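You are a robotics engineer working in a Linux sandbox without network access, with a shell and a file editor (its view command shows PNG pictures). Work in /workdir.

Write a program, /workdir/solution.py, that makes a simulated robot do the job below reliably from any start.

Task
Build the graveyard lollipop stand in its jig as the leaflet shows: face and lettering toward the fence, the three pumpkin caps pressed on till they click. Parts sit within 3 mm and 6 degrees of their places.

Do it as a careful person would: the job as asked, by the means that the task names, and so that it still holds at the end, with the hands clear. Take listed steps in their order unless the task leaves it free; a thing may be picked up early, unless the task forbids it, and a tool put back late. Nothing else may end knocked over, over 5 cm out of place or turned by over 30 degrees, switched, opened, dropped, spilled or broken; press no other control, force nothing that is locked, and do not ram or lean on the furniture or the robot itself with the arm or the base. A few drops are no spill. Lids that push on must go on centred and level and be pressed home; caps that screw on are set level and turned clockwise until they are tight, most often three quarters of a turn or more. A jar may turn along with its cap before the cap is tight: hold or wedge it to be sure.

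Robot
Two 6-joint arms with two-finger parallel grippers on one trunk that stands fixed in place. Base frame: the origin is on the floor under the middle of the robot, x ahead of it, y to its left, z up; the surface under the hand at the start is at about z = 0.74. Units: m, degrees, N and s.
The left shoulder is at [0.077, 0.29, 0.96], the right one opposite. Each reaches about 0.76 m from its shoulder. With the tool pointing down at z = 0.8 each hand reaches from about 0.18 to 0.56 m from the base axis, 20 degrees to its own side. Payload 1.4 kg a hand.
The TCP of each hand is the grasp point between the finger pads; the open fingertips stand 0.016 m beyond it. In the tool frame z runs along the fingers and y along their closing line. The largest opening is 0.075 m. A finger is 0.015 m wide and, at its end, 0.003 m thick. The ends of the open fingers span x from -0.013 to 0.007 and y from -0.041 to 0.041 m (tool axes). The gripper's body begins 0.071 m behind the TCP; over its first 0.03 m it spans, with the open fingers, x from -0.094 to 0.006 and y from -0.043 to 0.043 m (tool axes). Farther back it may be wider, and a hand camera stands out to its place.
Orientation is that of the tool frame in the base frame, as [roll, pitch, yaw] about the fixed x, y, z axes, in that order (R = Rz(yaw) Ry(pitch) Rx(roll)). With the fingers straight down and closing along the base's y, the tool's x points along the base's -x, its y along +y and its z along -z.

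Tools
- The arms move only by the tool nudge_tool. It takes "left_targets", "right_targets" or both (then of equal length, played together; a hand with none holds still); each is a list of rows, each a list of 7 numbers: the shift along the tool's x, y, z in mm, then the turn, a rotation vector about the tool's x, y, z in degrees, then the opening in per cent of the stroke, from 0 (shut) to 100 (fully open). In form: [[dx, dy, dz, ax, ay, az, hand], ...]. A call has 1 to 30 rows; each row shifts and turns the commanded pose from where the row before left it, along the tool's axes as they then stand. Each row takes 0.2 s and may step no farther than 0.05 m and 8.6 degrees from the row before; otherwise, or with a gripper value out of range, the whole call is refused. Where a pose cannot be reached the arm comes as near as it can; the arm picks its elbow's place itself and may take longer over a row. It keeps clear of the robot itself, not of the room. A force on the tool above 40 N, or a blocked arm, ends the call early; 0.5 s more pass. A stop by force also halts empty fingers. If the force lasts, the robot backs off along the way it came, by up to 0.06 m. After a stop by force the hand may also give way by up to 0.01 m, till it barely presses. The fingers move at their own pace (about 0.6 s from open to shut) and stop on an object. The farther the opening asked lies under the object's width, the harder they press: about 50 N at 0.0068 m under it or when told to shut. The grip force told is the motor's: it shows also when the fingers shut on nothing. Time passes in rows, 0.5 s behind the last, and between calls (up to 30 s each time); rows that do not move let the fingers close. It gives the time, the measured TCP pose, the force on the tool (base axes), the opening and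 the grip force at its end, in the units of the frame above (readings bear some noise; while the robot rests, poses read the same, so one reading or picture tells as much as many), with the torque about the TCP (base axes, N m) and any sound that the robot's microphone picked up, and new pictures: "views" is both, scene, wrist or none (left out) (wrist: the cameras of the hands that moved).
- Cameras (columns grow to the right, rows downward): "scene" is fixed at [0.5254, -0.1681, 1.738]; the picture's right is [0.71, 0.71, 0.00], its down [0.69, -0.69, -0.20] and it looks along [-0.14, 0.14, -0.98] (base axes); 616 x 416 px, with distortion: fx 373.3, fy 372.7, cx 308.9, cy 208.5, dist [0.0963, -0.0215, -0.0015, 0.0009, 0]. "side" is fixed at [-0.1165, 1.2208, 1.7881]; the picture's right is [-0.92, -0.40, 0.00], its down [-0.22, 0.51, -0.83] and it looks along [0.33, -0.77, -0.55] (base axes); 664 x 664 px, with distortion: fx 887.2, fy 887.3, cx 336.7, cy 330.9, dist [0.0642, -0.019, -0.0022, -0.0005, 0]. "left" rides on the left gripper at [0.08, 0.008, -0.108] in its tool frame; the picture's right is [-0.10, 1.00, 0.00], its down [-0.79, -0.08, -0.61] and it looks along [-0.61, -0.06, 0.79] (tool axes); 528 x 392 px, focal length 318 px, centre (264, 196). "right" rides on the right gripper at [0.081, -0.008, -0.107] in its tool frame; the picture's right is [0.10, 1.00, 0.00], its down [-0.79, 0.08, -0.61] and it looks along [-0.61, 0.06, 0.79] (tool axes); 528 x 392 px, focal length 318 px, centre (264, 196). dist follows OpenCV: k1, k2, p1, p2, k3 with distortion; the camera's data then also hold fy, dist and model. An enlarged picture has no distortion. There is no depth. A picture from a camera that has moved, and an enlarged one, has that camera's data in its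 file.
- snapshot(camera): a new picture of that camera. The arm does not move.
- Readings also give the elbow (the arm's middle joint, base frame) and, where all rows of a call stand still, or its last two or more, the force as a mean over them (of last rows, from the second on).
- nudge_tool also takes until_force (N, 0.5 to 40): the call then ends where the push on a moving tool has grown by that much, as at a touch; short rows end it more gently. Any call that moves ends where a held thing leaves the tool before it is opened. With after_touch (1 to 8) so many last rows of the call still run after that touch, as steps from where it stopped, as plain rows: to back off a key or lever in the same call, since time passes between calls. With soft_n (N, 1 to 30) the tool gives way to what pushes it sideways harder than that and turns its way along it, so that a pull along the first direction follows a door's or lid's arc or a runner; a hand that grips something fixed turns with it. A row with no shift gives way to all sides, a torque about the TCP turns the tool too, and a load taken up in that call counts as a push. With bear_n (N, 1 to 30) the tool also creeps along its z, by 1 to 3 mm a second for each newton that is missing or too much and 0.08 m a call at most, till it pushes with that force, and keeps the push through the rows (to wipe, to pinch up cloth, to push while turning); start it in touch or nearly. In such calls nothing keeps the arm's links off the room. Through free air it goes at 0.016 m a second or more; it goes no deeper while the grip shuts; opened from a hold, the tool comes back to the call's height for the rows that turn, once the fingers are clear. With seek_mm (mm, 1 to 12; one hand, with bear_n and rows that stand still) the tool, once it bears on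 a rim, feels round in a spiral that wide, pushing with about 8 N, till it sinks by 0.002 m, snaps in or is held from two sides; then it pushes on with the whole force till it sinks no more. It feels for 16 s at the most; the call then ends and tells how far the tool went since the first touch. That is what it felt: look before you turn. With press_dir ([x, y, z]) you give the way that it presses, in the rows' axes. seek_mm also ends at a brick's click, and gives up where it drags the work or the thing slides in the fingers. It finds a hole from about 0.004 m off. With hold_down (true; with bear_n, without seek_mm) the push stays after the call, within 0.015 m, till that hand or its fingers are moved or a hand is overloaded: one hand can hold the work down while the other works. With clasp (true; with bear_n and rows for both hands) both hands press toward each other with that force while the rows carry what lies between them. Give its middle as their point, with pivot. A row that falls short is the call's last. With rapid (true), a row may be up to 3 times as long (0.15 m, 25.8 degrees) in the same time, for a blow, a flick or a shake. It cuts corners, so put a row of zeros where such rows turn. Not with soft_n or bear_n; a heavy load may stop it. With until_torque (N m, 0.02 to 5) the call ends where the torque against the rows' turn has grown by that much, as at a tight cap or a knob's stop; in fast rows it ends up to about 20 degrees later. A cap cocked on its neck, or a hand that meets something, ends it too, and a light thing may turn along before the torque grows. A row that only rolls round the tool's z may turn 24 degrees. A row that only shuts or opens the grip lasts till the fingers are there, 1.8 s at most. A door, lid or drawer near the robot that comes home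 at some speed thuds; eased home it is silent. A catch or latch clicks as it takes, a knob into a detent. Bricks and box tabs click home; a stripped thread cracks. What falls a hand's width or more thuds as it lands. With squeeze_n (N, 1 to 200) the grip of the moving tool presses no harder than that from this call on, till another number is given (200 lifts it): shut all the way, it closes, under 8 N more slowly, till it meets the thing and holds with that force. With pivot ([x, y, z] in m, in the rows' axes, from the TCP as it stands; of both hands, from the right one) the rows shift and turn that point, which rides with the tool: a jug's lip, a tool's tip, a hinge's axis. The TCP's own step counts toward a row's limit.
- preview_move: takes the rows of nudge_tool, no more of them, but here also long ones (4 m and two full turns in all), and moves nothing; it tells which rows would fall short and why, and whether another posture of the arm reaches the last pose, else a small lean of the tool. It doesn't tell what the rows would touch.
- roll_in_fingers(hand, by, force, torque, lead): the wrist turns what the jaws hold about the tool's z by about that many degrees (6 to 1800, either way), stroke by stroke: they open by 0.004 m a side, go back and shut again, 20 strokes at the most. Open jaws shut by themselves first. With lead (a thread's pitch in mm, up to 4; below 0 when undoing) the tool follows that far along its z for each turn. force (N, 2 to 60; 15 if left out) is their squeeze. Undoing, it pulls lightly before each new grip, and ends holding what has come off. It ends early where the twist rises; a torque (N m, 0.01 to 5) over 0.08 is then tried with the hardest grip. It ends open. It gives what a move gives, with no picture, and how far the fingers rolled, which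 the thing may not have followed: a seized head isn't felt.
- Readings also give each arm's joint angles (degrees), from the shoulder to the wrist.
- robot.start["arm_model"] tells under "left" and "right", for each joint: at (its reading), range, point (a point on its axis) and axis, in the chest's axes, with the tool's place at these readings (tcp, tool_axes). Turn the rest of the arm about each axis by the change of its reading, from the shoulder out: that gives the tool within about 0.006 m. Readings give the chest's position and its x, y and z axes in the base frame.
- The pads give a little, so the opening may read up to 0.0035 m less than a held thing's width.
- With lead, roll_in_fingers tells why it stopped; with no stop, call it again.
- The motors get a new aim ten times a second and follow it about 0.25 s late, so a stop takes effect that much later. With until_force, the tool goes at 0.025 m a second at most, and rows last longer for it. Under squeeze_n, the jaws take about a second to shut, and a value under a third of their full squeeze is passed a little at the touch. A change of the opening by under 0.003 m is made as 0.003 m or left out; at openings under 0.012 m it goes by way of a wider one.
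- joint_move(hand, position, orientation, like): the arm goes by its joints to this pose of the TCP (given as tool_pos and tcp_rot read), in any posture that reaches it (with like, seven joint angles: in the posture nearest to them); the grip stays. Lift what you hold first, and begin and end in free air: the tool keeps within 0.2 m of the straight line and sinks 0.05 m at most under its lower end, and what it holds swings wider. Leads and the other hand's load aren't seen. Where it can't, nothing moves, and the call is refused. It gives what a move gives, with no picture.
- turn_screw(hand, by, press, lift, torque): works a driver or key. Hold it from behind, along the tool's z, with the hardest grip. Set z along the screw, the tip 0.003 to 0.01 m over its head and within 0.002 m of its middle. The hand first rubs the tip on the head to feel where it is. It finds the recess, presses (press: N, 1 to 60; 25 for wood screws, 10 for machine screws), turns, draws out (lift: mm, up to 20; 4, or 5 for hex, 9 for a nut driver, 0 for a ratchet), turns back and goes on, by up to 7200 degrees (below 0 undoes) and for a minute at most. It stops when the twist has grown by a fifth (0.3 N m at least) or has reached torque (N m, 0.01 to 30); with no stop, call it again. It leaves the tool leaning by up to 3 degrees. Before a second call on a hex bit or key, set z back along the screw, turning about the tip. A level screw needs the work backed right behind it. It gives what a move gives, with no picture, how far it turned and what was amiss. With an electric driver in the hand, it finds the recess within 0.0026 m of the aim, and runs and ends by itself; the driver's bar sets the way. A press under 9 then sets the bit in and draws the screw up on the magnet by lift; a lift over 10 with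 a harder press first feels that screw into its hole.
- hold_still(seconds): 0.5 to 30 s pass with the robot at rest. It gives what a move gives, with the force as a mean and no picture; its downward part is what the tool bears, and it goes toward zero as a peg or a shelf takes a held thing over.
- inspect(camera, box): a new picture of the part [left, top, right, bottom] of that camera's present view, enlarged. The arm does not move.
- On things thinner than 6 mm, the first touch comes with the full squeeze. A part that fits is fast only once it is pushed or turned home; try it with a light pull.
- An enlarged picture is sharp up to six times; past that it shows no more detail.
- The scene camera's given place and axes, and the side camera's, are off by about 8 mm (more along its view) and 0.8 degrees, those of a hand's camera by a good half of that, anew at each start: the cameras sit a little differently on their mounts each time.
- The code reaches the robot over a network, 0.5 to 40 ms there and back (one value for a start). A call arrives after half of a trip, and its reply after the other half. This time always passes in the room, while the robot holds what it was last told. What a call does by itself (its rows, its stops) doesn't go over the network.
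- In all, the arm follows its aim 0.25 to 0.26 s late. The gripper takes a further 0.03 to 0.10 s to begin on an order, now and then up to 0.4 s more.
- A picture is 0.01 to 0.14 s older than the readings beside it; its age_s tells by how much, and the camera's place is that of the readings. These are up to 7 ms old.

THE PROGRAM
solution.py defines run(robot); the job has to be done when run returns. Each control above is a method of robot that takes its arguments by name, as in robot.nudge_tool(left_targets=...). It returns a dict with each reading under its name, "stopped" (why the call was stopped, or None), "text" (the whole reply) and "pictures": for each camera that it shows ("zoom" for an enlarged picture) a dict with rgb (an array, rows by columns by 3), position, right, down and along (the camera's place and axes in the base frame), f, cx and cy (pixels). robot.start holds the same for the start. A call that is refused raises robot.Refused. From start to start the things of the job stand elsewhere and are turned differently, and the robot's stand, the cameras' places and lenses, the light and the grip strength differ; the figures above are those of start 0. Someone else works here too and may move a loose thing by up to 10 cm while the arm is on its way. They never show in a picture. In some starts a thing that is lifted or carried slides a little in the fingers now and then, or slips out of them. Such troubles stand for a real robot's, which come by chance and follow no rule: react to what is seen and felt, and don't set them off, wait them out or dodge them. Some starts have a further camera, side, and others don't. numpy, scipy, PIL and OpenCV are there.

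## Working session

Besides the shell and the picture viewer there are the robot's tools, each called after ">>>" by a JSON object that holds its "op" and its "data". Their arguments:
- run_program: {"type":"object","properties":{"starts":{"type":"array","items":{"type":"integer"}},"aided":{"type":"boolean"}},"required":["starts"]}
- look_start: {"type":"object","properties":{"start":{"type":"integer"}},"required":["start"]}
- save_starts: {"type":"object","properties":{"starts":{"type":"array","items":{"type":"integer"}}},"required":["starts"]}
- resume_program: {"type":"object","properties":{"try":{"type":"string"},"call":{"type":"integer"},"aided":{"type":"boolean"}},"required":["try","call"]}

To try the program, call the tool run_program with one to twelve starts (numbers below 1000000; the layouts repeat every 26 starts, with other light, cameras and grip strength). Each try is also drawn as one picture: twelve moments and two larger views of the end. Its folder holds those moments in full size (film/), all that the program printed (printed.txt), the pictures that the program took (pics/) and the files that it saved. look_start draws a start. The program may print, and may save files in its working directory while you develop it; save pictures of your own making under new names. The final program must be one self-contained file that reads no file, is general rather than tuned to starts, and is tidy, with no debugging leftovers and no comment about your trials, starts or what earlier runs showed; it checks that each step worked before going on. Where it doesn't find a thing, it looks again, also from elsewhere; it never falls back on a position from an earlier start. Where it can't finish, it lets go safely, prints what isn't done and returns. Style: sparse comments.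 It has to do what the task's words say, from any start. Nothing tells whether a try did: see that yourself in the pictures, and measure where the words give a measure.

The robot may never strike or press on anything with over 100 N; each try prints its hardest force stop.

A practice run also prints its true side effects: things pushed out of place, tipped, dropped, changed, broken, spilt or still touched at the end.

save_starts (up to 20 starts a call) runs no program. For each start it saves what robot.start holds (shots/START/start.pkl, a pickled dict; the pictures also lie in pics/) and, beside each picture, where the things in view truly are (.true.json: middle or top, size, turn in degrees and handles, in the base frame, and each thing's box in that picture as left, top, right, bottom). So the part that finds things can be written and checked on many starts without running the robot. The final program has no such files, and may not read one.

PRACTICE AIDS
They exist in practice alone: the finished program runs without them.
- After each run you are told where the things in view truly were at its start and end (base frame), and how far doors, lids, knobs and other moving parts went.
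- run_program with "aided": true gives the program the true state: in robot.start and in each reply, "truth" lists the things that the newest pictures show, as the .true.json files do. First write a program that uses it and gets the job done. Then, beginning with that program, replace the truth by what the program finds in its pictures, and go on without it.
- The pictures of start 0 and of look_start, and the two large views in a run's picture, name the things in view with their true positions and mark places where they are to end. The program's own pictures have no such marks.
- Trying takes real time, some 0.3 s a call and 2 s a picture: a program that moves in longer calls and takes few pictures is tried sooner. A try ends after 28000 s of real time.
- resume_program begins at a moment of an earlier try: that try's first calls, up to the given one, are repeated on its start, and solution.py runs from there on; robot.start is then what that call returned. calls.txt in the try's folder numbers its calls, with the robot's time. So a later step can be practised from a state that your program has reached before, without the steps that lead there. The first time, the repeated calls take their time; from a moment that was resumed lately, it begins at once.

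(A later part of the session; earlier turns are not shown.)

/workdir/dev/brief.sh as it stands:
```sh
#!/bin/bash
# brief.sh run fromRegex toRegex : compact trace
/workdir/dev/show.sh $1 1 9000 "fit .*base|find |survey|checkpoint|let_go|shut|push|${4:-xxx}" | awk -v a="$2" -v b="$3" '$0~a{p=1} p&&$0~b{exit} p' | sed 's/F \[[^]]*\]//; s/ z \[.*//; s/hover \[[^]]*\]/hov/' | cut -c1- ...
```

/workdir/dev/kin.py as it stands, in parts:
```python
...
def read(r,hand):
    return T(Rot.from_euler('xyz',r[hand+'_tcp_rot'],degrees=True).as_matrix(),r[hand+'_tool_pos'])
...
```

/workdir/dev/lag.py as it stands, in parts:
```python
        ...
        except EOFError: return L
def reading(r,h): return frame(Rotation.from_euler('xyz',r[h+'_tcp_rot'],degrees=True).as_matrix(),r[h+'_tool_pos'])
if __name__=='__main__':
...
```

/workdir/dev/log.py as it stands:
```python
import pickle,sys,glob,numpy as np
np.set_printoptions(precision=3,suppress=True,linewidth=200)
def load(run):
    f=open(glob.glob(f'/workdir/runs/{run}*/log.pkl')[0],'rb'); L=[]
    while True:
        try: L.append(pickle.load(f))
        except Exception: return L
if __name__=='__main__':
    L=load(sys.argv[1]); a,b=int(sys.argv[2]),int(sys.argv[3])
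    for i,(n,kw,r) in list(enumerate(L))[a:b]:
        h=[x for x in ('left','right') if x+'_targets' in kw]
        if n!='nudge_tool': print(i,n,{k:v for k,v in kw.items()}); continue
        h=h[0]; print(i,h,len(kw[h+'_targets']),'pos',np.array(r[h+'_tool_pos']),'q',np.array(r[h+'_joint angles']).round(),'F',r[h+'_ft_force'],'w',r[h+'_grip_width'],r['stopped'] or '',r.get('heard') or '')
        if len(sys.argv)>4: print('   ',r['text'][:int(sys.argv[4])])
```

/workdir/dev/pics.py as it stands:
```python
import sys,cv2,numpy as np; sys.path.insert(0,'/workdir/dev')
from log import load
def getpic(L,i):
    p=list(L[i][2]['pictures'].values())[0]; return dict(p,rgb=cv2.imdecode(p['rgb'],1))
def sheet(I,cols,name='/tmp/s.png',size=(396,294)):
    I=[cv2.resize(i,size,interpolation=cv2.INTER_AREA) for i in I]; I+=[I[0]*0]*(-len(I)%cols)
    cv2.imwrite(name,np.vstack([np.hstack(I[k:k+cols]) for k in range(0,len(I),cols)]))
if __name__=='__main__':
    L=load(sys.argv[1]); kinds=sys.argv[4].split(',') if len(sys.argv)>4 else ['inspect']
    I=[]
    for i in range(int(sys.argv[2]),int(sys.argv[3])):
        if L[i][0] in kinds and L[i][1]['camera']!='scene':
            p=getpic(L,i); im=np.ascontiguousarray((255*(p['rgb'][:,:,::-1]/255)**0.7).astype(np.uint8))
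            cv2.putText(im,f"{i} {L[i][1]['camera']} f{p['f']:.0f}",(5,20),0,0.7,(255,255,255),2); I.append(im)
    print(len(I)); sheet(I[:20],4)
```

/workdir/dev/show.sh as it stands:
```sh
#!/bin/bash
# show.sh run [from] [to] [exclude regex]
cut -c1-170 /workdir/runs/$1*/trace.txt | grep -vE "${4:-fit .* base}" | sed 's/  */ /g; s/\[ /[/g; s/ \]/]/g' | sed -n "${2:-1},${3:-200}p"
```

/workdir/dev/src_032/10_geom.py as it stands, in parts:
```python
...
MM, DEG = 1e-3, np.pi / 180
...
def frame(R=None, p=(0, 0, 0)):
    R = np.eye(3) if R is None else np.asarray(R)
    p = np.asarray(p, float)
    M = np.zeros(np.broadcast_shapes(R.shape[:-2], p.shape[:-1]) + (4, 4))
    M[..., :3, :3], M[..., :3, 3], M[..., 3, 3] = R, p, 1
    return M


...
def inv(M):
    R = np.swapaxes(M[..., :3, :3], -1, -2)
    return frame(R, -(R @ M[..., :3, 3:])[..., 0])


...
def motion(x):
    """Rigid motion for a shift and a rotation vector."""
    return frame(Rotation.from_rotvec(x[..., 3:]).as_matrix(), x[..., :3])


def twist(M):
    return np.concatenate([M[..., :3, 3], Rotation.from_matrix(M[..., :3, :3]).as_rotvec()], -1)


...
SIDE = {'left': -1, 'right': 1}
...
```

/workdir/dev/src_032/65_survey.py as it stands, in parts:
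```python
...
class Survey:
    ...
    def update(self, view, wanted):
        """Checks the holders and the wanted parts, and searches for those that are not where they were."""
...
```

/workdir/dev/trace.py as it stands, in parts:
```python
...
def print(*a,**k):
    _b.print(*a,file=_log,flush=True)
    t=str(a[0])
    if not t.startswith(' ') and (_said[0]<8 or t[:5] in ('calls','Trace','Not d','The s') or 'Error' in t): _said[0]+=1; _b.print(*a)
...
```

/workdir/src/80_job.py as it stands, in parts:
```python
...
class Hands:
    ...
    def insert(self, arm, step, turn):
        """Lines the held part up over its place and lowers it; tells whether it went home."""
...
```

View /tmp/s.png

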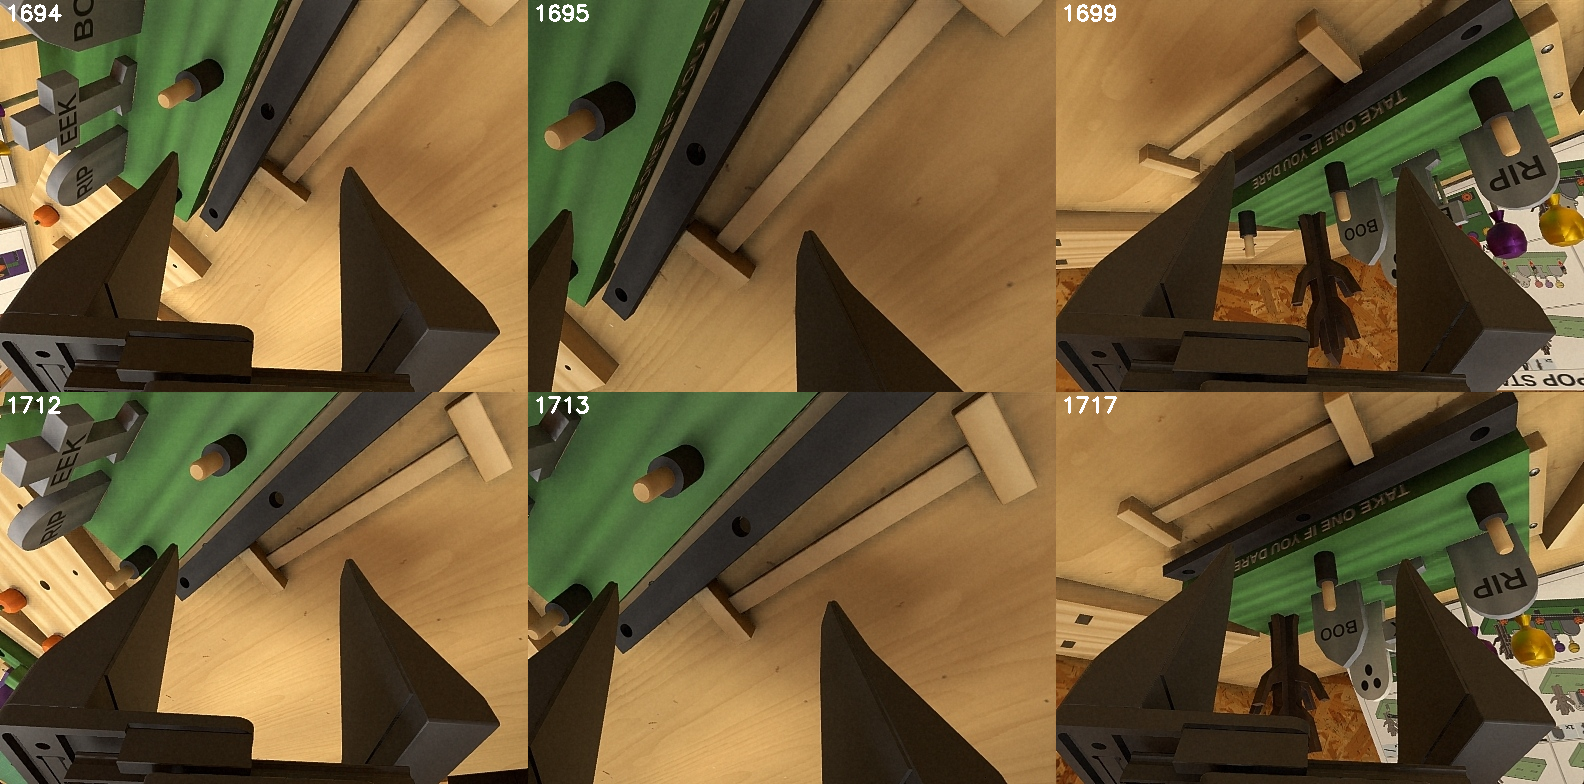

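```bash
cd /workdir; cat > /tmp/slips.py <<'E'
import sys,glob,os; sys.path.insert(0,'dev')
from log import load
import numpy as np
for d in sorted(glob.glob('runs/0[23]*')):
    run=os.path.basename(d)
    if not os.path.exists(d+'/log.pkl') or int(run[:3])<24: continue
    f=open(d+'/log.pkl','rb'); import pickle; L=[]
    while True:
        try: n,kw,r=pickle.load(f); r.pop('pictures',None); L.append((n,kw,r))
        except Exception: break
    picks=0; shut={}
    ev=[]
    for i,(n,kw,r) in enumerate(L):
        if n!='nudge_tool': continue
        h='left' if 'left_targets' in kw else 'right'
        if kw.get('squeeze_n')==40: picks+=1; shut[h]=(i,r['clock'],np.array(r[h+'_tool_pos']),r[h+'_grip_width'])
        if r['stopped'] and 'left the tool' in r['stopped']:
            s=shut.get(h); ev.append(f"call {i} (+{i-s[0]}) dt {r['clock']-s[1]:.1f} moved {((np.array(r[h+'_tool_pos'])-s[2])*1000).round()} w {s[3]} heard {r.get('heard')} clock {r['clock']:.0f} nth {picks}")
        elif r.get('heard') and 'snap' not in str(r['heard']): ev.append(f"call {i} heard {r['heard']}")
    print(run,len(L),'picks',picks); [print('    ',e) for e in ev]
E
python3 /tmp/slips.py
```

```text
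024_start0 8 picks 0
025_start0 449 picks 5
027_start0 1401 picks 20
027_start3 171 picks 1
028_start1 218 picks 2
028_start2 207 picks 2
028_start3 154 picks 1
028_start4 272 picks 3
028_start6 174 picks 1
     call 172 heard thud, thud, thud
028_start7 152 picks 1
029_start3 331 picks 5
030_start1 3048 picks 32
     call 1490 (+14) dt 36.5 moved [-251. -121.  -12.] w 0.0216 heard None clock 2932 nth 20
     call 2878 (+12) dt 30.4 moved [ 1.  2. 25.] w 0.0252 heard None clock 6272 nth 29
     call 3042 (+14) dt 34.0 moved [ 57.  36. 114.] w 0.0224 heard thud clock 6625 nth 32
030_start2 2564 picks 30
030_start4 3231 picks 35
030_start6 1789 picks 24
030_start7 1505 picks 15
030_start8 1762 picks 24
031_start0 1821 picks 3
     call 621 (+481) dt 570.8 moved [178.   4. -55.] w 0.0251 heard None clock 906 nth 2
031_start2 1454 picks 5
     call 212 (+91) dt 138.0 moved [-68.  17.  87.] w 0.026 heard None clock 430 nth 1
     call 559 (+277) dt 342.2 moved [288.  -8. -38.] w 0.0251 heard None clock 917 nth 3
     call 1220 (+438) dt 527.8 moved [217. 129. 117.] w 0.0242 heard None clock 1952 nth 5
031_start4 1178 picks 4
     call 449 (+259) dt 327.4 moved [ 332. -109.   92.] w 0.0244 heard None clock 769 nth 2
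031_start7 1788 picks 5
     call 1304 (+255) dt 322.8 moved [ 303. -222.   82.] w 0.0241 heard None clock 2138 nth 4
032_start11 1642 picks 23
032_start13 1623 picks 21
032_start14 1917 picks 25
     call 1677 (+3) dt 6.7 moved [12. 34. 96.] w 0.0192 heard None clock 3262 nth 25
032_start27 1514 picks 18
032_start28 2181 picks 29
     call 384 (+3) dt 7.9 moved [100.  69.  73.] w 0.0243 heard None clock 882 nth 6
     call 1135 (+106) dt 225.4 moved [ 58. -40. -11.] w 0.0257 heard None clock 2301 nth 15
032_start3 2268 picks 30
032_start30 2096 picks 29
032_start33 1977 picks 26
```

```bash
cd /workdir; dev/brief.sh 032_start28 "STEP 2" "STEP 6" | cut -c1-200 | head -150
```

```text
 STEP 2 yellow
 [363] examine yellow [-297. 18. -15.] tilt 83
76:ye.95 77:ye.95 78:ye.37 79:ye.30 80:ye.95  result 368.6 [-334. -184. -5.1] lean -6.7 56.5 yaw 100
 [373] pick right yellow w26 play 14 tilt 13 at [0. 0. 90.]
81:ye.98 82:ye.95  [383] insert right tilt 70 at [0. -0. 90.]
yellow: the right arm was stopped: stopped in row 7 (right hand): the held thing left the tool; the 
 [384] recover 
 [396] examine yellow [-183. 36. -15.] tilt 83
84:ye.87 85:ye.87 86:ye.37 87:ye.85 88:ye.37  result 271.0 [-253.3 -161.4 -4.9] lean 12.6 55.4 yaw 79
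 [406] pick right yellow w26 play 14 tilt 13 at [0. 0. 90.]
89:ye.94 90:ye.88  [418] insert right tilt 70 at [0. -0. 90.]
93:ye.97  hov [1.6 -3.1 35.3 -0.9 0.5 -0.4]  w 24.3 
96:ye.95  hov [-2.3 0.6 22.9 0.2 0.4 0.]  w 24.3 
99:ye.95  hov [-1. -0.6 23.3 -0.1 0.3 -0.]  w 24.0 
 lower 14.3 [2.9 2.6 20.4 0.6 -0.6 0.]  w 24.0 
 lower 11.4 [4.9 3. 20. 1.1 -1.1 -0.4]  w 24.0 
 circle 20.0 [-0.1 0.3 18.2 0.2 0.1 -0.]  w 24.0 
 lower 9.2 [0.5 0.2 9.7 0.2 -0.1 0.2]  w 24.0 
 lower 0.7 [0.3 1.3 1.3 0.1 -0.1 0.]  w 24.0 
102:ye.92  plumb [0.2 0.9 0.6] [0.7 1.6 0.6 0.4 -0.3 -0.1]  w 24.0 
105:ye.91  plumb [0.2 0.6 0.3] [0.7 1.2 0.3 0.4 -0.3 -0.1]  w 24.0 
108:ye.93  result 2.7 [0.8 1.4 0.6] lean -3.8 -1.0 yaw -0
 STEP 3 purple
 [486] examine purple [-269. 256. -15.] tilt 83
110:pu.93 111:pu.92 112:pu.35 113:pu.93 114:pu.71  result 333.8 [-244.5 134.3 -5.7] lean -47.7 31.0 yaw 149
 [495] pick right purple w4 play 14 tilt 3 at [-4. 0. 58.]
115:pu.98 116:pu.94 117:pu.90  [516] hand_over to left w26 tilt 50 at [-1. 4. 87.] gap 10.8
118:pu.95 119:pu.96 120:pu.95  [539] insert left tilt 50 at [-1. 4. 85.]
123:pu.97  hov [1.9 -1.6 35.8 0.1 -0.7 0.2]  w 25.1 
126:pu.95  hov [1.1 -0.5 22.2 -0.1 0.1 -0.2]  w 25.1 
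 lower 13.2 [-0.5 0.2 15.1 -0.1 0.2 -0.3]  w 25.1 
 lower 6.1 [-0.4 -0.5 6. -0.2 0. -0.]  w 25.1 
 lower -3.0 [-1.2 0.6 0.4 0.1 0.2 0.]  w 25.1 
129:pu.92  hov [-0.2 -0.4 26.5 -0.6 -0. -0.2]  w 25.1 
 lower 17.5 [0.4 0.3 13. -0. -0.1 0.1]  w 25.1 
 lower 4.0 [-0. 0.7 4.5 0.1 -0. 0.1]  w 25.1 
 lower -4.5 [-0.8 2. 0.6 0.6 0.1 -0.]  w 25.1 
132:pu.92  plumb [0.6 -0. 0.2] [0.6 -0.5 0.2 -0. -0.5 -179.8]  w 25.1 
135:pu.96  result 3.9 [0.7 -0.7 0.3] lean -3.7 3.9 yaw -180
 [608] examine purple [45. 79. 70.] tilt 5
137:pu.95  result 4.6 [0.2 -0.1 0.7] lean -3.6 3.9 yaw -179
 [618] reseat 
 [618] pick left purple w26 play 14 tilt 54 at [0. 4. 87.]
138:pu.92 139:pu.94 140:pu.95 purple: the place of the purple is out of reach
 [637] recover 
 [638] insert left tilt 50 at [0. 4. 87.]
143:pu.95  hov [1.7 -2.3 32.6 -0.6 -0.3 0.1]  w 24.3 
146:pu.93  hov [0.5 0.8 20. 0.2 -0. 0.]  w 24.3 
 lower 11.0 [0.6 0.3 10.3 0.1 -0.1 -0.1]  w 24.3 
 lower 1.3 [0.1 0.4 2.6 -0. -0.1 -0.]  w 24.3 
 lower -5.0 [0.8 1.5 -0.6 0.4 -0.3 -0.1]  w 24.3 
149:pu.90  plumb [0.1 -0.2 1.2] [-0.6 -0.4 1.2 -0.7 -0.1 -164.8]  w 24.3 
152:pu.96  result 2.1 [0.1 -0. 0.4] lean 0.5 -2.2 yaw -165
 STEP 4 red
 [690] examine red [-185. -98. -15.] tilt 83
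154:re.94 155:re.95 156:re.37 157:re.40 158:re.48  result 293.6 [-229. -223.4 -5.1] lean -3.7 56.8 yaw 95
 [700] pick right red w26 play 14 tilt 33 at [-3. 0. 93.]
159:re.99 160:re.96  [712] insert right tilt 50 at [-3. 0. 92.]
163:re.97  hov [-1.2 -1.8 33.8 -0.2 0.2 -0.6]  w 24.0 
166:re.96  hov [0.7 0.8 24.5 0.2 0.2 0.4]  w 24.0 
 lower 15.5 [3.3 -1.8 19.8 -0.1 -0.8 -0.3]  w 24.0 
 lower 10.8 [6.6 -2.6 19.4 -0.4 -1.4 0.1]  w 24.0 
 circle 19.4 [-1.6 0. 16.8 0. 0.2 -0.2]  w 24.0 
 lower 7.8 [-0.1 -0.1 9.6 -0.1 -0.2 -0.2]  w 24.0 
 lower 0.6 [0.1 -0.2 1.4 0.2 0.1 -0.2]  w 24.0 
169:re.95  plumb [0.2 0.2 0.9] [0. 0.6 0.9 0.3 0. 44.8]  w 24.0 
172:re.94  result 3.9 [0.9 0.6 0.4] lean -3.9 -3.7 yaw 45
 [768] examine red [45. 31. 70.] tilt 5
174:re.98  result 3.5 [0.1 1.7 0.7] lean -3.7 -3.5 yaw 44
 [779] reseat 
 [779] pick right red w26 play 14 tilt 31 at [2. -1. 86.]
175:re.98 176:re.98 177:re.96 red: the place of the red is out of reach
 [794] recover 
 [795] insert right tilt 27 at [2. -2. 85.]
180:re.96  hov [3.6 -1.6 36.6 -2. -1.4 -0.2]  w 25.4 
183:re.95  hov [-0.1 1.1 24. 0.1 0.1 0.]  w 25.4 
 lower 15.0 [3.4 -1.4 19.7 -0.4 -0.7 0.1]  w 25.4 
 lower 10.7 [4.6 -2.4 19.3 -0.6 -1.1 -0.]  w 25.4 
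 circle 19.3 [-1. 1. 16.8 0.3 0.3 0.1]  w 25.4 
 lower 7.8 [0.2 0.5 7.2 0.3 -0. 0.]  w 25.4 
 lower -1.8 [-0.3 0.3 -0.2 0.1 0.2 -0.2]  w 25.4 
186:re.96  plumb [0.4 0.3 0.3] [0.5 0.2 0.3 -0.1 -0. 59.6]  w 25.4 
189:re.95  result 3.5 [0.4 0.5 0.3] lean -2.9 -3.5 yaw 60
 [848] examine red [46. 31. 70.] tilt 5
191:re.96  result 3.5 [-0.1 0.9 0.3] lean -2.6 -3.7 yaw 59
 [859] reseat 
 [859] pick right red w26 play 14 tilt 36 at [0. -0. 90.]
192:re.94 193:re.95  lower -5.0 [0. 0.7 -0.7 0.1 -0.1 -0.1]  w 25.7 
196:re.96  plumb [-0.2 0.1 0.4] [0.9 0. 0.5 -0.4 -0.6 59.9]  w 25.7 
199:re.95  result 1.4 [0.4 0.2 0.2] lean 1.1 0.4 yaw 60
 STEP 5 ghost
 [895] review 
202:pe.89  result 0.5 [0.4 -0.3 0.] lean -0.0 -0.1 yaw -180
203:fo.92  result 0.8 [-0.3 -0.3 0.] lean -0.2 -0.2 yaw -179
204:ye.98  result 3.6 [0.8 0.9 0.5] lean -3.7 -3.8 yaw 0
205:pu.95  result 3.5 [-0.3 0.6 0.5] lean 2.8 -3.6 yaw -165
206:re.96  result 1.5 [0.2 0.3 0.3] lean 1.2 0.3 yaw 60
 [915] confirm 
 [915] examine yellow [45. 107. 70.] tilt 5
207:ye.96  result 5.4 [-1.2 0.8 1.6] lean -3.7 -3.8 yaw 1
 [935] examine yellow [43. 107. 71.] tilt 5
209:ye.97  result 5.5 [-1.2 0.6 2.2] lean -3.5 -3.7 yaw 2
 [945] reseat 
 [945] pick left yellow w26 play 14 tilt 68 at [1. -5. 88.]
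210:ye.91 211:ye.93  lower -5.0 [2. -0.7 0.4 -0.1 -0.2 -0.3]  w 25.1 
214:ye.94  plumb [1.6 -0.4 0.3] [0.6 -0.3 0.3 0.1 0.6 -0.2]  w 25.1 
217:ye.92  plumb [0.3 0.1 0.3] [-0. 0.2 0.3 0. 0.2 -0.5]  w 25.1 
220:ye.91  result 0.7 [-0. 0.3 0.3] lean -0.5 0.1 yaw -0
 [985] confirm 
 [985] examine purple [54. 69. 70.] tilt 5
221:pu.96  result 2.7 [-1.6 1.5 0.7] lean 3.9 -3.6 yaw -165
 [1003] examine purple [54. 70. 70.] tilt 5
223:pu.92  result 3.5 [-0.8 0.9 0.5] lean 3.6 -3.6 yaw -165
 [1013] reseat 
 [1013] pick right purple w26 play 14 tilt 30 at [0. 0. 90.]
224:pu.96 225:pu.94 226:pu.98  lower -5.0 [1.8 0. -2.9 0.1 -0.2 0.2]  w 25.7 
229:pu.97  plumb [-3.1 -0.7 2.] [0.7 0.4 2.1 3.6 0.5 -164.4]  w 25.4 
232:pu.97  plumb [-0. 0.4 2.] [0.8 0.4 6. 0.7 -0.1 -163.7]  w 25.4 
235:pu.96  plumb [0.1 0.4 2.] [0.7 0.4 11.2 0.6 -0.1 -163.3]  w 25.4 
238:pu.97  plumb [-0. 0.4 2.] [0.7 0.5 17.1 0.6 -0.1 -162.9]  w 25.4 
241:pu.22  [1084] examine purple [145. 51. -15.] tilt 82
243:pu.93 244:pu.93 245:pu.65 246:pu.68 247:pu.72  result 127.0 [106. -111. -5.8] lean -7.2 56.4 yaw 101
 stretched 16.0
purple: no way to take the purple
 [1095] recover 
 [1104] examine purple [145. 52. -14.] tilt 83
249:pu.90 250:pu.91 251:pu.71 252:pu.71 253:pu.73  result 128.1 [107.3 -111.6 -6.4] lean -7.6 56.3 yaw 94
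 stretched 16.0
purple: no way to take the purple
 [1114] recover 
 [1123] examine purple [145. 51. -14.] tilt 82
255:pu.90 256:pu.68 257:pu.64 258:pu.68 259:pu.62  result 127.7 [106.6 -111.9 -4.8] lean -7.0 56.4 yaw 98
 stretched 12.1
 [1133] pick right purple w4 play 10 tilt 38 at [-6. 1. 13.]
purple: the right arm was stopped: stopped in row 3 (right hand): the held thing left the tool; the 
 [1135] recover 
 [1145] examine purple [146. 51. -14.] tilt 83
261:pu.93 262:pu.93 263:pu.59 264:pu.61 265:pu.69  result 126.6 [106.7 -111.1 -4.2] lean -7.5 56.3 yaw 87
 stretched 7.9
 [1156] pick right purple w26 play 12 tilt 38 at [-5. 4. 90.]
266:pu.66 267:pu.85 268:pu.89  [1173] present right
purple: the arm fell short
 [1176] recover 
 [1177] set_down right
 down 0 [-0. 1. -0.5 0.1 0.2 0.3]  w 25.4 
 [1193] examine purple [-267. 62. -15.] tilt 83
270:pu.91 271:pu.90 272:pu.88 273:pu.39 274:pu.32  result 317.0 [-302.2 80.5 -4.1] lean -10.4 -56.0 yaw -17
 [1203] pick left purple w26 play 14 tilt 14 at [0. 0. 90.]
275:pu.91 276:pu.89  [1217] insert left tilt 70 at [0. -0. 90.]
279:pu.94  hov [-2.9 -0.9 35. -0.4 0.1 -0.4]  w 24.3 
```

```bash
cd /workdir; cat > dev/aim.py <<'E'
# aim.py RUN from to : true commanded pose (integrated rows) against the reading
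import sys; sys.path.insert(0,'dev')
from log import load
import numpy as np
g={}; exec(open('src/10_geom.py').read(),g); globals().update(g)
np.set_printoptions(precision=1,suppress=True,linewidth=200)
L=load(sys.argv[1]); a,b=int(sys.argv[2]),int(sys.argv[3])
def rd(r,h): return frame(Rotation.from_euler('xyz',r[h+'_tcp_rot'],degrees=True).as_matrix(),r[h+'_tool_pos'])
cmd={h:rd(L[0][2],h) for h in SIDE}
for i,(n,kw,r) in enumerate(L[:b]):
    if n!='nudge_tool': continue
    h='left' if 'left_targets' in kw else 'right'
    for row in kw[h+'_targets']: cmd[h]=cmd[h]@motion(np.array(row[:6])*np.repeat([MM,DEG],3))
    if r['stopped']: cmd[h]=rd(r,h)
    if i>=a: print(i,h[0],len(kw[h+'_targets']),'pos',np.array(r[h+'_tool_pos'])*1000,'read-cmd',(rd(r,h)[:3,3]-cmd[h][:3,3])*1000,twist(inv(cmd[h])@rd(r,h))[3:]/DEG,'F',r[h+'_ft_force'],'w',r[h+'_grip_width'],(r['stopped'] or '')[:50],r.get('heard') or '')
E
python3 dev/aim.py 032_start28 1013 1078
```

```text
1014 r 30 pos [582.3 -19.9 898.9] read-cmd [ 0.  -1.9  1.1] [-0.  -0.3  0.3] F [1.2, 0.3, 0.6] w 0.0751  
1015 r 3 pos [582.4 -19.7 898.3] read-cmd [ 0.6 -1.9  1.3] [ 0.  -0.5  0.2] F [-0.2, 0.6, 0.1] w 0.0751  
1019 r 3 pos [581.9 -19.8 897. ] read-cmd [ 0.1 -2.  -0. ] [-0.1 -0.5  0.1] F [-1.3, -0.3, 0.0] w 0.0389  
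1020 r 15 pos [592.  -14.8 872.1] read-cmd [-0.4 -2.9 -2.5] [-0.3 -0.4  0.2] F [1.0, 1.0, 0.5] w 0.0389  
1021 r 12 pos [593.9 -13.1 879.8] read-cmd [ 0.4 -2.5  1.3] [-0.2 -0.4  0.2] F [-1.3, -0.7, -0.3] w 0.0389  
1022 r 11 pos [603.1  -6.2 859.5] read-cmd [ 0.1 -2.1  1.8] [ 0.1 -0.5  0.3] F [-0.9, -0.8, 0.5] w 0.0389  
1023 r 9 pos [603.4  -6.8 859.2] read-cmd [ 0.2 -2.5  1.9] [-0.1 -0.5  0.2] F [0.4, -0.8, -0.4] w 0.0389  
1027 r 9 pos [607.   -4.2 859.3] read-cmd [-0.3 -2.2  0.6] [ 0.  -0.6  0.3] F [0.6, 1.0, 0.6] w 0.0389  
1028 r 9 pos [607.7  -4.8 861.4] read-cmd [-0.  -2.4  1.5] [ 0.1 -0.4  0.4] F [2.0, 0.6, -0.3] w 0.0389  
1029 r 3 pos [607.5  -4.9 859.9] read-cmd [-0.2 -2.5  0. ] [-0.1 -0.4  0.2] F [0.7, 0.1, -1.3] w 0.0257  
1031 l 3 pos [ 194.4  301.9 1046.3] read-cmd [ 0.3 -0.8  0.9] [-0.2  0.2  0.3] F [-0.8, 0.4, 0.3] w 0.0748  
1032 l 29 pos [497.2  87.  931.3] read-cmd [ 0.1 -0.3 -2.1] [0.2 0.5 0.2] F [-0.5, 0.2, 0.2] w 0.0748  
1033 r 11 pos [593.5  -1.8 857.4] read-cmd [-1.4 -2.5  3.6] [-0.2 -0.3  0.2] F [-0.1, 1.0, 1.5] w 0.0257  
1034 r 7 pos [592.5  -2.3 856.5] read-cmd [14.5  4.2 29.6] [ 4.  -3.5 -0. ] F [2.0, 1.4, 3.9] w 0.0254  
1035 r 8 pos [593.1  -2.1 860. ] read-cmd [-0.4 -2.6  4.1] [ 0.3 -0.6  0.1] F [1.5, 0.3, -0.3] w 0.0254  
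1042 r 12 pos [601.8   0.5 865.5] read-cmd [ 0.8 -3.3  8.4] [ 0.6 -0.9 -0.1] F [1.8, 1.6, -0.5] w 0.0254  
1049 r 13 pos [603.7  -0.8 871.2] read-cmd [ 1.1 -3.8  9.3] [ 0.4 -0.7  0.1] F [-3.0, -1.1, -1.0] w 0.0254  
1056 r 14 pos [604.2  -0.  877.6] read-cmd [ 0.4 -2.5 10. ] [ 0.4 -0.7  0. ] F [1.2, 1.3, 0.4] w 0.0254  
1063 r 15 pos [610.4   2.  889.6] read-cmd [ 5.3 -0.6 15.6] [ 1.7 -2.1 -0.1] F [-0.3, -1.0, 0.2] w 0.0254  
1064 r 10 pos [613.2   2.3 899.4] read-cmd [ 2.7 -2.4 11.4] [ 1.4 -1.6 -0. ] F [-0.7, -0.4, 0.2] w 0.0254  
1065 r 4 pos [613.    2.9 897.7] read-cmd [ 2.5 -1.8  9.7] [ 1.4 -1.7 -0.1] F [1.0, 0.3, -0.9] w 0.0259  
1066 r 3 pos [612.8   2.8 897.7] read-cmd [ 2.3 -1.9  9.7] [ 1.3 -1.6 -0. ] F [-0.7, -0.5, -1.1] w 0.0289  
1068 r 3 pos [612.9   2.8 897.9] read-cmd [ 2.4 -1.9  9.9] [ 1.4 -1.7 -0.1] F [-0.2, -0.5, 0.1] w 0.0359  
1069 r 17 pos [589.5 -11.5 946.9] read-cmd [ 2.6 -2.3 14.4] [ 1.8 -1.9 -0. ] F [-1.6, -0.9, -0.5] w 0.0359  
1076 l 29 pos [ 193.4  300.5 1043.7] read-cmd [ 0.5 -0.5 -0. ] [-0.3  0.2  0.2] F [-0.5, -0.7, -0.2] w 0.0748  
1077 r 30 pos [ 193.2 -303.7 1031.1] read-cmd [ 1.6 -6.7 -8.2] [-1.4 -1.8  0.8] F [0.3, 0.1, 0.5] w 0.0359  
```

```bash
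cd /workdir; python3 dev/log.py 032_start28 1033 1036 400 | cut -c1-700; python3 dev/log.py 032_start28 1042 1043 400 | cut -c1-700;  python3 dev/log.py 032_start28 1063 1065 400 | cut -c1-700
```

```text
1033 right 11 pos [ 0.594 -0.002  0.857] q [ 34.  59.   0.  52.  34.  95. -45.] F [-0.1, 1.0, 1.5] w 0.0257  
    clock: 2088.0
left_tool_pos: [0.4972, 0.087, 0.9314]
left_tcp_rot: [160.9, 40.4, 114.3]
left_ft_force: [-0.7, 0.0, -0.1]
left_ft_torque: [-0.01, -0.01, -0.02]
left_grip_width: 0.0748
left_grasp_force: 0.0
left_joint angles: [25.7, 19.3, 0.0, 101.9, 15.5, 81.8, -29.7]
left_elbow: [0.1571, 0.253, 1.209]
right_tool_pos: [0.5935, -0.0018, 0.8574]
right_tcp_rot: [-150.3, 21.4, -97.6]
right_ft_force: [-
1034 right 7 pos [ 0.593 -0.002  0.857] q [ 33.  58.   0.  52.  34.  95. -45.] F [2.0, 1.4, 3.9] w 0.0254  
    clock: 2089.1
left_tool_pos: [0.4972, 0.087, 0.9314]
left_tcp_rot: [160.9, 40.4, 114.3]
left_ft_force: [0.1, 0.3, -0.8]
left_ft_torque: [-0.02, 0.02, 0.04]
left_grip_width: 0.0748
left_grasp_force: 0.1
left_joint angles: [25.7, 19.3, 0.0, 101.9, 15.5, 81.8, -29.7]
left_elbow: [0.1571, 0.253, 1.209]
right_tool_pos: [0.5925, -0.0023, 0.8565]
right_tcp_rot: [-150.4, 21.3, -97.2]
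right_ft_force: [2.0,
1035 right 8 pos [ 0.593 -0.002  0.86 ] q [ 33.  58.   0.  52.  33.  95. -45.] F [1.5, 0.3, -0.3] w 0.0254  
    clock: 2091.3
left_tool_pos: [0.4973, 0.087, 0.9315]
left_tcp_rot: [160.9, 40.4, 114.3]
left_ft_force: [0.0, 0.5, -0.7]
left_ft_torque: [0.03, 0.03, 0.03]
left_grip_width: 0.0748
left_grasp_force: 0.0
left_joint angles: [25.7, 19.3, 0.0, 101.9, 15.5, 81.8, -29.7]
left_elbow: [0.1571, 0.253, 1.209]
right_tool_pos: [0.5931, -0.0021, 0.86]
right_tcp_rot: [-149.9, 21.4, -97.1]
right_ft_force: [1.5, 0.
1042 right 12 pos [0.602 0.001 0.866] q [ 33.  64.   0.  39.  43.  94. -46.] F [1.8, 1.6, -0.5] w 0.0254  
    clock: 2097.7
left_tool_pos: [0.4973, 0.0869, 0.9316]
left_tcp_rot: [160.9, 40.4, 114.3]
left_ft_force: [0.4, 0.4, -0.6]
left_ft_torque: [-0.01, -0.01, 0.0]
left_grip_width: 0.0748
left_grasp_force: 0.1
left_joint angles: [25.7, 19.3, 0.0, 101.8, 15.5, 81.8, -29.7]
left_elbow: [0.1571, 0.253, 1.209]
right_tool_pos: [0.6018, 0.0005, 0.8655]
right_tcp_rot: [-151.6, 20.5, -97.1]
right_ft_force: [1.8,
1063 right 15 pos [0.61  0.002 0.89 ] q [ 33.  65.   0.  33.  46.  93. -48.] F [-0.3, -1.0, 0.2] w 0.0254  
    clock: 2117.7
left_tool_pos: [0.4973, 0.0871, 0.9319]
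left_tcp_rot: [160.9, 40.4, 114.3]
left_ft_force: [0.2, 0.3, -0.1]
left_ft_torque: [-0.02, 0.05, -0.03]
left_grip_width: 0.0748
left_grasp_force: 0.1
left_joint angles: [25.7, 19.3, 0.0, 101.8, 15.5, 81.8, -29.6]
left_elbow: [0.1571, 0.253, 1.209]
right_tool_pos: [0.6104, 0.002, 0.8896]
right_tcp_rot: [-149.9, 21.5, -95.1]
right_ft_force: [-0.3
1064 right 10 pos [0.613 0.002 0.899] q [ 32.  62.   0.  36.  44.  93. -48.] F [-0.7, -0.4, 0.2] w 0.0254  
    clock: 2120.3
left_tool_pos: [0.4973, 0.0871, 0.9319]
left_tcp_rot: [160.9, 40.4, 114.3]
left_ft_force: [0.2, -0.2, -1.0]
left_ft_torque: [-0.03, -0.01, 0.01]
left_grip_width: 0.0748
left_grasp_force: 0.0
left_joint angles: [25.7, 19.3, 0.0, 101.8, 15.5, 81.8, -29.6]
left_elbow: [0.1571, 0.253, 1.209]
right_tool_pos: [0.6132, 0.0023, 0.8994]
right_tcp_rot: [-148.2, 22.3, -94.0]
right_ft_force: [-0
```

```bash
cd /workdir; python3 - <<'E'
import sys; sys.path.insert(0,'dev')
from log import load
L=load('032_start28')
for i in (1033,1034,1035,1042,1049,1056,1063,1064):
    t=L[i][2]['text']; print(i,[l for l in t.split('\n') if not l.startswith(('left_','right_','chest','clock'))], list(L[i][2].keys())[-6:])
import collections
c=collections.Counter()
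for n,kw,r in L[1:]:
    for l in r.get('text','').split('\n'):
        if not l.startswith(('left_','right_','chest','clock')): c[''.join(ch for ch in l if not ch.isdigit())[:110]]+=1
for k,v in c.most_common(20): print(v,k)
E
```

```text
1033 ["right joints allow a turn about the tool's z of: [160.0, 0.0]"] ['right_joint angles', 'right_elbow', "right joints allow a turn about the tool's z of", 'chest position', 'chest axes', 'pictures']
1034 ['right hand out of reach, approached as far as the arm can: row 3 (row 3: the arm would meet the other arm; short by 0.014 m and 2.0 degrees)', "right joints allow a turn about the tool's z of: [170.0, 0.0]"] ['right_elbow', 'right hand out of reach, approached as far as the arm can', "right joints allow a turn about the tool's z of", 'chest position', 'chest axes', 'pictures']
1035 ["right joints allow a turn about the tool's z of: [170.0, -20.0]"] ['right_joint angles', 'right_elbow', "right joints allow a turn about the tool's z of", 'chest position', 'chest axes', 'pictures']
1042 ["right joints allow a turn about the tool's z of: [170.0, -30.0]"] ['right_joint angles', 'right_elbow', "right joints allow a turn about the tool's z of", 'chest position', 'chest axes', 'pictures']
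1049 ["right joints allow a turn about the tool's z of: [30.0, -70.0]"] ['right_joint angles', 'right_elbow', "right joints allow a turn about the tool's z of", 'chest position', 'chest axes', 'pictures']
1056 ["right joints allow a turn about the tool's z of: [20.0, -70.0]"] ['right_joint angles', 'right_elbow', "right joints allow a turn about the tool's z of", 'chest position', 'chest axes', 'pictures']
1063 ["right joints allow a turn about the tool's z of: [20.0, -70.0]"] ['right_joint angles', 'right_elbow', "right joints allow a turn about the tool's z of", 'chest position', 'chest axes', 'pictures']
1064 ["right joints allow a turn about the tool's z of: [20.0, -70.0]"] ['right_joint angles', 'right_elbow', "right joints allow a turn about the tool's z of", 'chest position', 'chest axes', 'pictures']
595 right joints allow a turn about the tool's z of: [., -.]
492 . times; it has an f, cx and cy of its own
387 left joints allow a turn about the tool's z of: [., -.]
337 taken
18 right joints allow a turn about the tool's z of: [., .]
3 heard: snap
2 stopped in row  (right hand): the held thing left the tool; the commanded pose is now the measured one
2 right hand out of reach, approached as far as the arm can: row  (row : the arm is stretched; short by . m and 
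1 right hand out of reach, approached as far as the arm can: row  (row : the arm would meet the other arm; short
```

```bash
cd /workdir; python3 dev/aim.py 032_start28 1076 1135 | cut -c1-150; python3 dev/pics.py 032_start28 1035 1070 snapshot
```

```text
1076 l 29 pos [ 193.4  300.5 1043.7] read-cmd [ 0.5 -0.5 -0. ] [-0.3  0.2  0.2] F [-0.5, -0.7, -0.2] w 0.0748  
1077 r 30 pos [ 193.2 -303.7 1031.1] read-cmd [ 1.6 -6.7 -8.2] [-1.4 -1.8  0.8] F [0.3, 0.1, 0.5] w 0.0359  
1078 r 5 pos [ 192.5 -304.4 1031.4] read-cmd [ 1.6 -7.  -9.1] [-1.5 -1.8  0.6] F [0.8, 0.9, -0.8] w 0.0359  
1085 r 3 pos [ 192.5 -304.3 1031.6] read-cmd [ 1.6 -6.9 -8.9] [-1.5 -1.8  0.5] F [-0.5, 0.4, -0.2] w 0.0751  
1086 r 30 pos [ 624.3 -115.9  902.4] read-cmd [ 5.8 -1.4 10.6] [ 1.7 -1.4  0.2] F [5.7, 1.9, 0.5] w 0.0751  
1087 r 7 pos [ 622.8 -114.3  902.7] read-cmd [ 5.4 -0.4 13.2] [ 1.9 -1.8  0.2] F [-0.5, -0.6, 0.2] w 0.0751  
1091 r 30 pos [584.8  -9.7 863.8] read-cmd [ 4.8  0.8 15.6] [-2.3  0.7  1.2] F [-3.4, -1.4, -0.5] w 0.0751  
1092 r 13 pos [595.  -10.6 851.8] read-cmd [ 6.   0.5 13.5] [-2.4  0.5  1. ] F [-0.2, -0.7, -0.5] w 0.0751  
1097 r 30 pos [ 191.7 -301.  1037.4] read-cmd [ 1.3 -7.6 -8.1] [-1.4 -1.8  0.7] F [1.0, 0.7, -0.1] w 0.0751  
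1098 r 6 pos [ 190.7 -300.5 1038.5] read-cmd [ 1.1 -6.6 -8.6] [-1.5 -2.1  0.6] F [-0.2, -0.1, -0.7] w 0.0751  
1105 r 30 pos [599.9 -77.1 864.3] read-cmd [4.7 0.4 8.7] [ 1.7 -0.6  0.9] F [1.4, 0.7, 0.1] w 0.0751  
1106 r 9 pos [600.  -75.8 864.8] read-cmd [ 5.5  0.4 12.6] [ 2.1 -1.   0.9] F [0.7, 0.6, 0.0] w 0.0751  
1110 r 30 pos [589.9  -7.6 874.2] read-cmd [ 4.1 -0.1 15.6] [-2.3  0.5  0.6] F [-0.7, -1.1, 2.0] w 0.0751  
1111 r 12 pos [590.6  -7.3 871.9] read-cmd [ 4.8  0.2 13.3] [-2.2  0.4  0.9] F [-1.7, -0.8, -0.6] w 0.0751  
1116 r 30 pos [ 191.6 -302.  1037.4] read-cmd [ 0.8 -7.  -7.6] [-1.6 -1.7  0.8] F [-0.1, 1.9, 1.4] w 0.0751  
1117 r 4 pos [ 190.5 -301.8 1037.6] read-cmd [ 0.1 -6.5 -8.4] [-1.6 -1.6  0.6] F [-0.5, 0.1, -0.6] w 0.0751  
1124 r 30 pos [625.2 -92.4 883. ] read-cmd [3.9 1.7 9.9] [ 1.7 -1.5  0.2] F [5.9, 2.4, -0.5] w 0.0751  
1125 r 8 pos [625.9 -93.2 883.5] read-cmd [ 5.9  0.2 13.2] [ 2.  -1.7  0.5] F [-0.2, -0.6, 0.2] w 0.0751  
1129 r 30 pos [638.1 -31.1 830.5] read-cmd [ 6.   0.9 10.1] [-1.6 -1.   0.9] F [-3.5, -1.1, 0.1] w 0.0751  
1130 r 5 pos [636.8 -30.  830.4] read-cmd [ 5.4  1.4 11.7] [-1.9 -1.   0.8] F [-0.6, -0.5, -0.2] w 0.0751  
1134 r 3 pos [638.6 -33.7 833.1] read-cmd [ 7.2 -2.3 14.4] [-1.6 -1.3  0.7] F [0.0, 0.0, 0.1] w 0.0205  
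8
```

View /tmp/s.png

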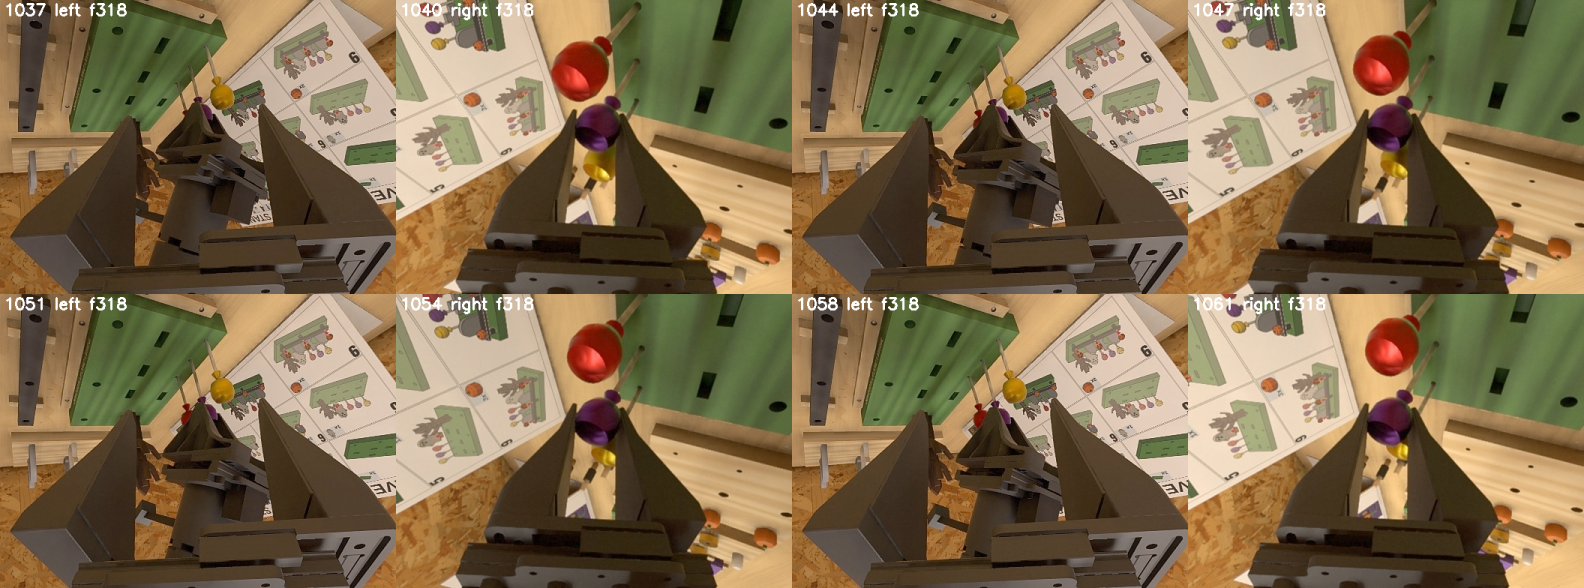

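```bash
cd /workdir; cat > dev/shorts.py <<'E'
import sys,glob,os,pickle
for d in sorted(glob.glob('runs/0*')):
    run=os.path.basename(d)
    if not os.path.exists(d+'/log.pkl') or int(run[:3])<int(sys.argv[1]): continue
    f=open(d+'/log.pkl','rb'); i=-1
    while True:
        try: n,kw,r=pickle.load(f); i+=1
        except Exception: break
        for k,v in r.items():
            if 'reach' in k: print(run,i,len(kw.get('left_targets',kw.get('right_targets',[]))),k[:5],'|',str(v)[:200])
E
python3 dev/shorts.py 30
```

```text
030_start2 2297 16 right | row 4 (row 4: the arm would meet the other arm; short by 0.002 m and 4.0 degrees)
030_start4 2335 15 right | row 4 (row 4: joint 4 at its end (1 is at the shoulder); short by 0.009 m and 3.0 degrees)
030_start6 633 30 left  | row 5 (row 5: the arm would meet the other arm; short by 0.004 m and 1.0 degrees)
030_start6 634 17 left  | row 1 (row 1: the arm would meet the other arm; short by 0.01 m and 2.0 degrees)
030_start6 635 30 left  | row 1 (row 1: the arm would meet the other arm; short by 0.009 m and 1.0 degrees)
030_start6 636 13 left  | row 1 (row 1: the arm would meet the other arm; short by 0.008 m and 2.0 degrees)
030_start6 637 30 left  | row 1 (row 1: the arm would meet the other arm; short by 0.009 m and 1.0 degrees)
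030_start6 638 13 left  | row 1 (row 1: the arm would meet the other arm; short by 0.008 m and 2.0 degrees)
030_start6 645 30 left  | row 1 (row 1: the arm would meet the other arm; short by 0.009 m and 1.0 degrees)
030_start6 646 13 left  | row 1 (row 1: the arm would meet the other arm; short by 0.008 m and 2.0 degrees)
030_start6 647 30 left  | row 1 (row 1: the arm would meet the other arm; short by 0.009 m and 1.0 degrees)
030_start6 648 13 left  | row 1 (row 1: the arm would meet the other arm; short by 0.009 m and 2.0 degrees)
030_start6 649 30 left  | row 1 (row 1: the arm would meet the other arm; short by 0.008 m and 1.0 degrees)
030_start6 650 13 left  | row 1 (row 1: the arm would meet the other arm; short by 0.008 m and 2.0 degrees)
030_start6 657 30 left  | row 1 (row 1: the arm would meet the other arm; short by 0.009 m and 1.0 degrees)
030_start6 658 13 left  | row 1 (row 1: the arm would meet the other arm; short by 0.008 m and 2.0 degrees)
030_start6 659 30 left  | row 1 (row 1: the arm would meet the other arm; short by 0.008 m and 1.0 degrees)
030_start6 660 13 left  | row 1 (row 1: the arm would meet the other arm; short by 0.009 m and 2.0 degrees)
030_start6 661 30 left  | row 1 (row 1: the arm would meet the other arm; short by 0.009 m and 1.0 degrees)
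030_start6 662 13 left  | row 1 (row 1: the arm would meet the other arm; short by 0.008 m and 2.0 degrees)
030_start6 669 30 left  | row 1 (row 1: the arm would meet the other arm; short by 0.009 m and 1.0 degrees)
030_start6 670 13 left  | row 1 (row 1: the arm would meet the other arm; short by 0.008 m and 2.0 degrees)
030_start6 671 30 left  | row 1 (row 1: the arm would meet the other arm; short by 0.009 m and 1.0 degrees)
030_start6 672 13 left  | row 1 (row 1: the arm would meet the other arm; short by 0.009 m and 2.0 degrees)
030_start6 673 30 left  | row 1 (row 1: the arm would meet the other arm; short by 0.009 m and 1.0 degrees)
030_start6 674 13 left  | row 1 (row 1: the arm would meet the other arm; short by 0.008 m and 2.0 degrees)
030_start6 680 30 left  | row 1 (row 1: the arm would meet the other arm; short by 0.009 m and 1.0 degrees)
030_start6 681 13 left  | row 1 (row 1: the arm would meet the other arm; short by 0.008 m and 2.0 degrees)
030_start6 682 30 left  | row 1 (row 1: the arm would meet the other arm; short by 0.009 m and 1.0 degrees)
030_start6 683 13 left  | row 1 (row 1: the arm would meet the other arm; short by 0.009 m and 2.0 degrees)
030_start6 684 30 left  | row 1 (row 1: the arm would meet the other arm; short by 0.008 m and 1.0 degrees)
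030_start6 685 13 left  | row 1 (row 1: the arm would meet the other arm; short by 0.008 m and 2.0 degrees)
030_start6 687 30 left  | row 7 (row 7: the arm would meet the other arm; short by 0.014 m and 2.0 degrees)
031_start7 1008 30 left  | row 26 (row 26: the arm would meet the robot's body; short by 0.019 m and 2.0 degrees)
032_start28 1034 7 right | row 3 (row 3: the arm would meet the other arm; short by 0.014 m and 2.0 degrees)
032_start28 1174 30 right | row 11 (row 11: the arm is stretched; short by 0.01 m and 0.0 degrees)
032_start28 1175 12 right | row 3 (row 3: the arm is stretched; short by 0.003 m and 1.0 degrees)
```

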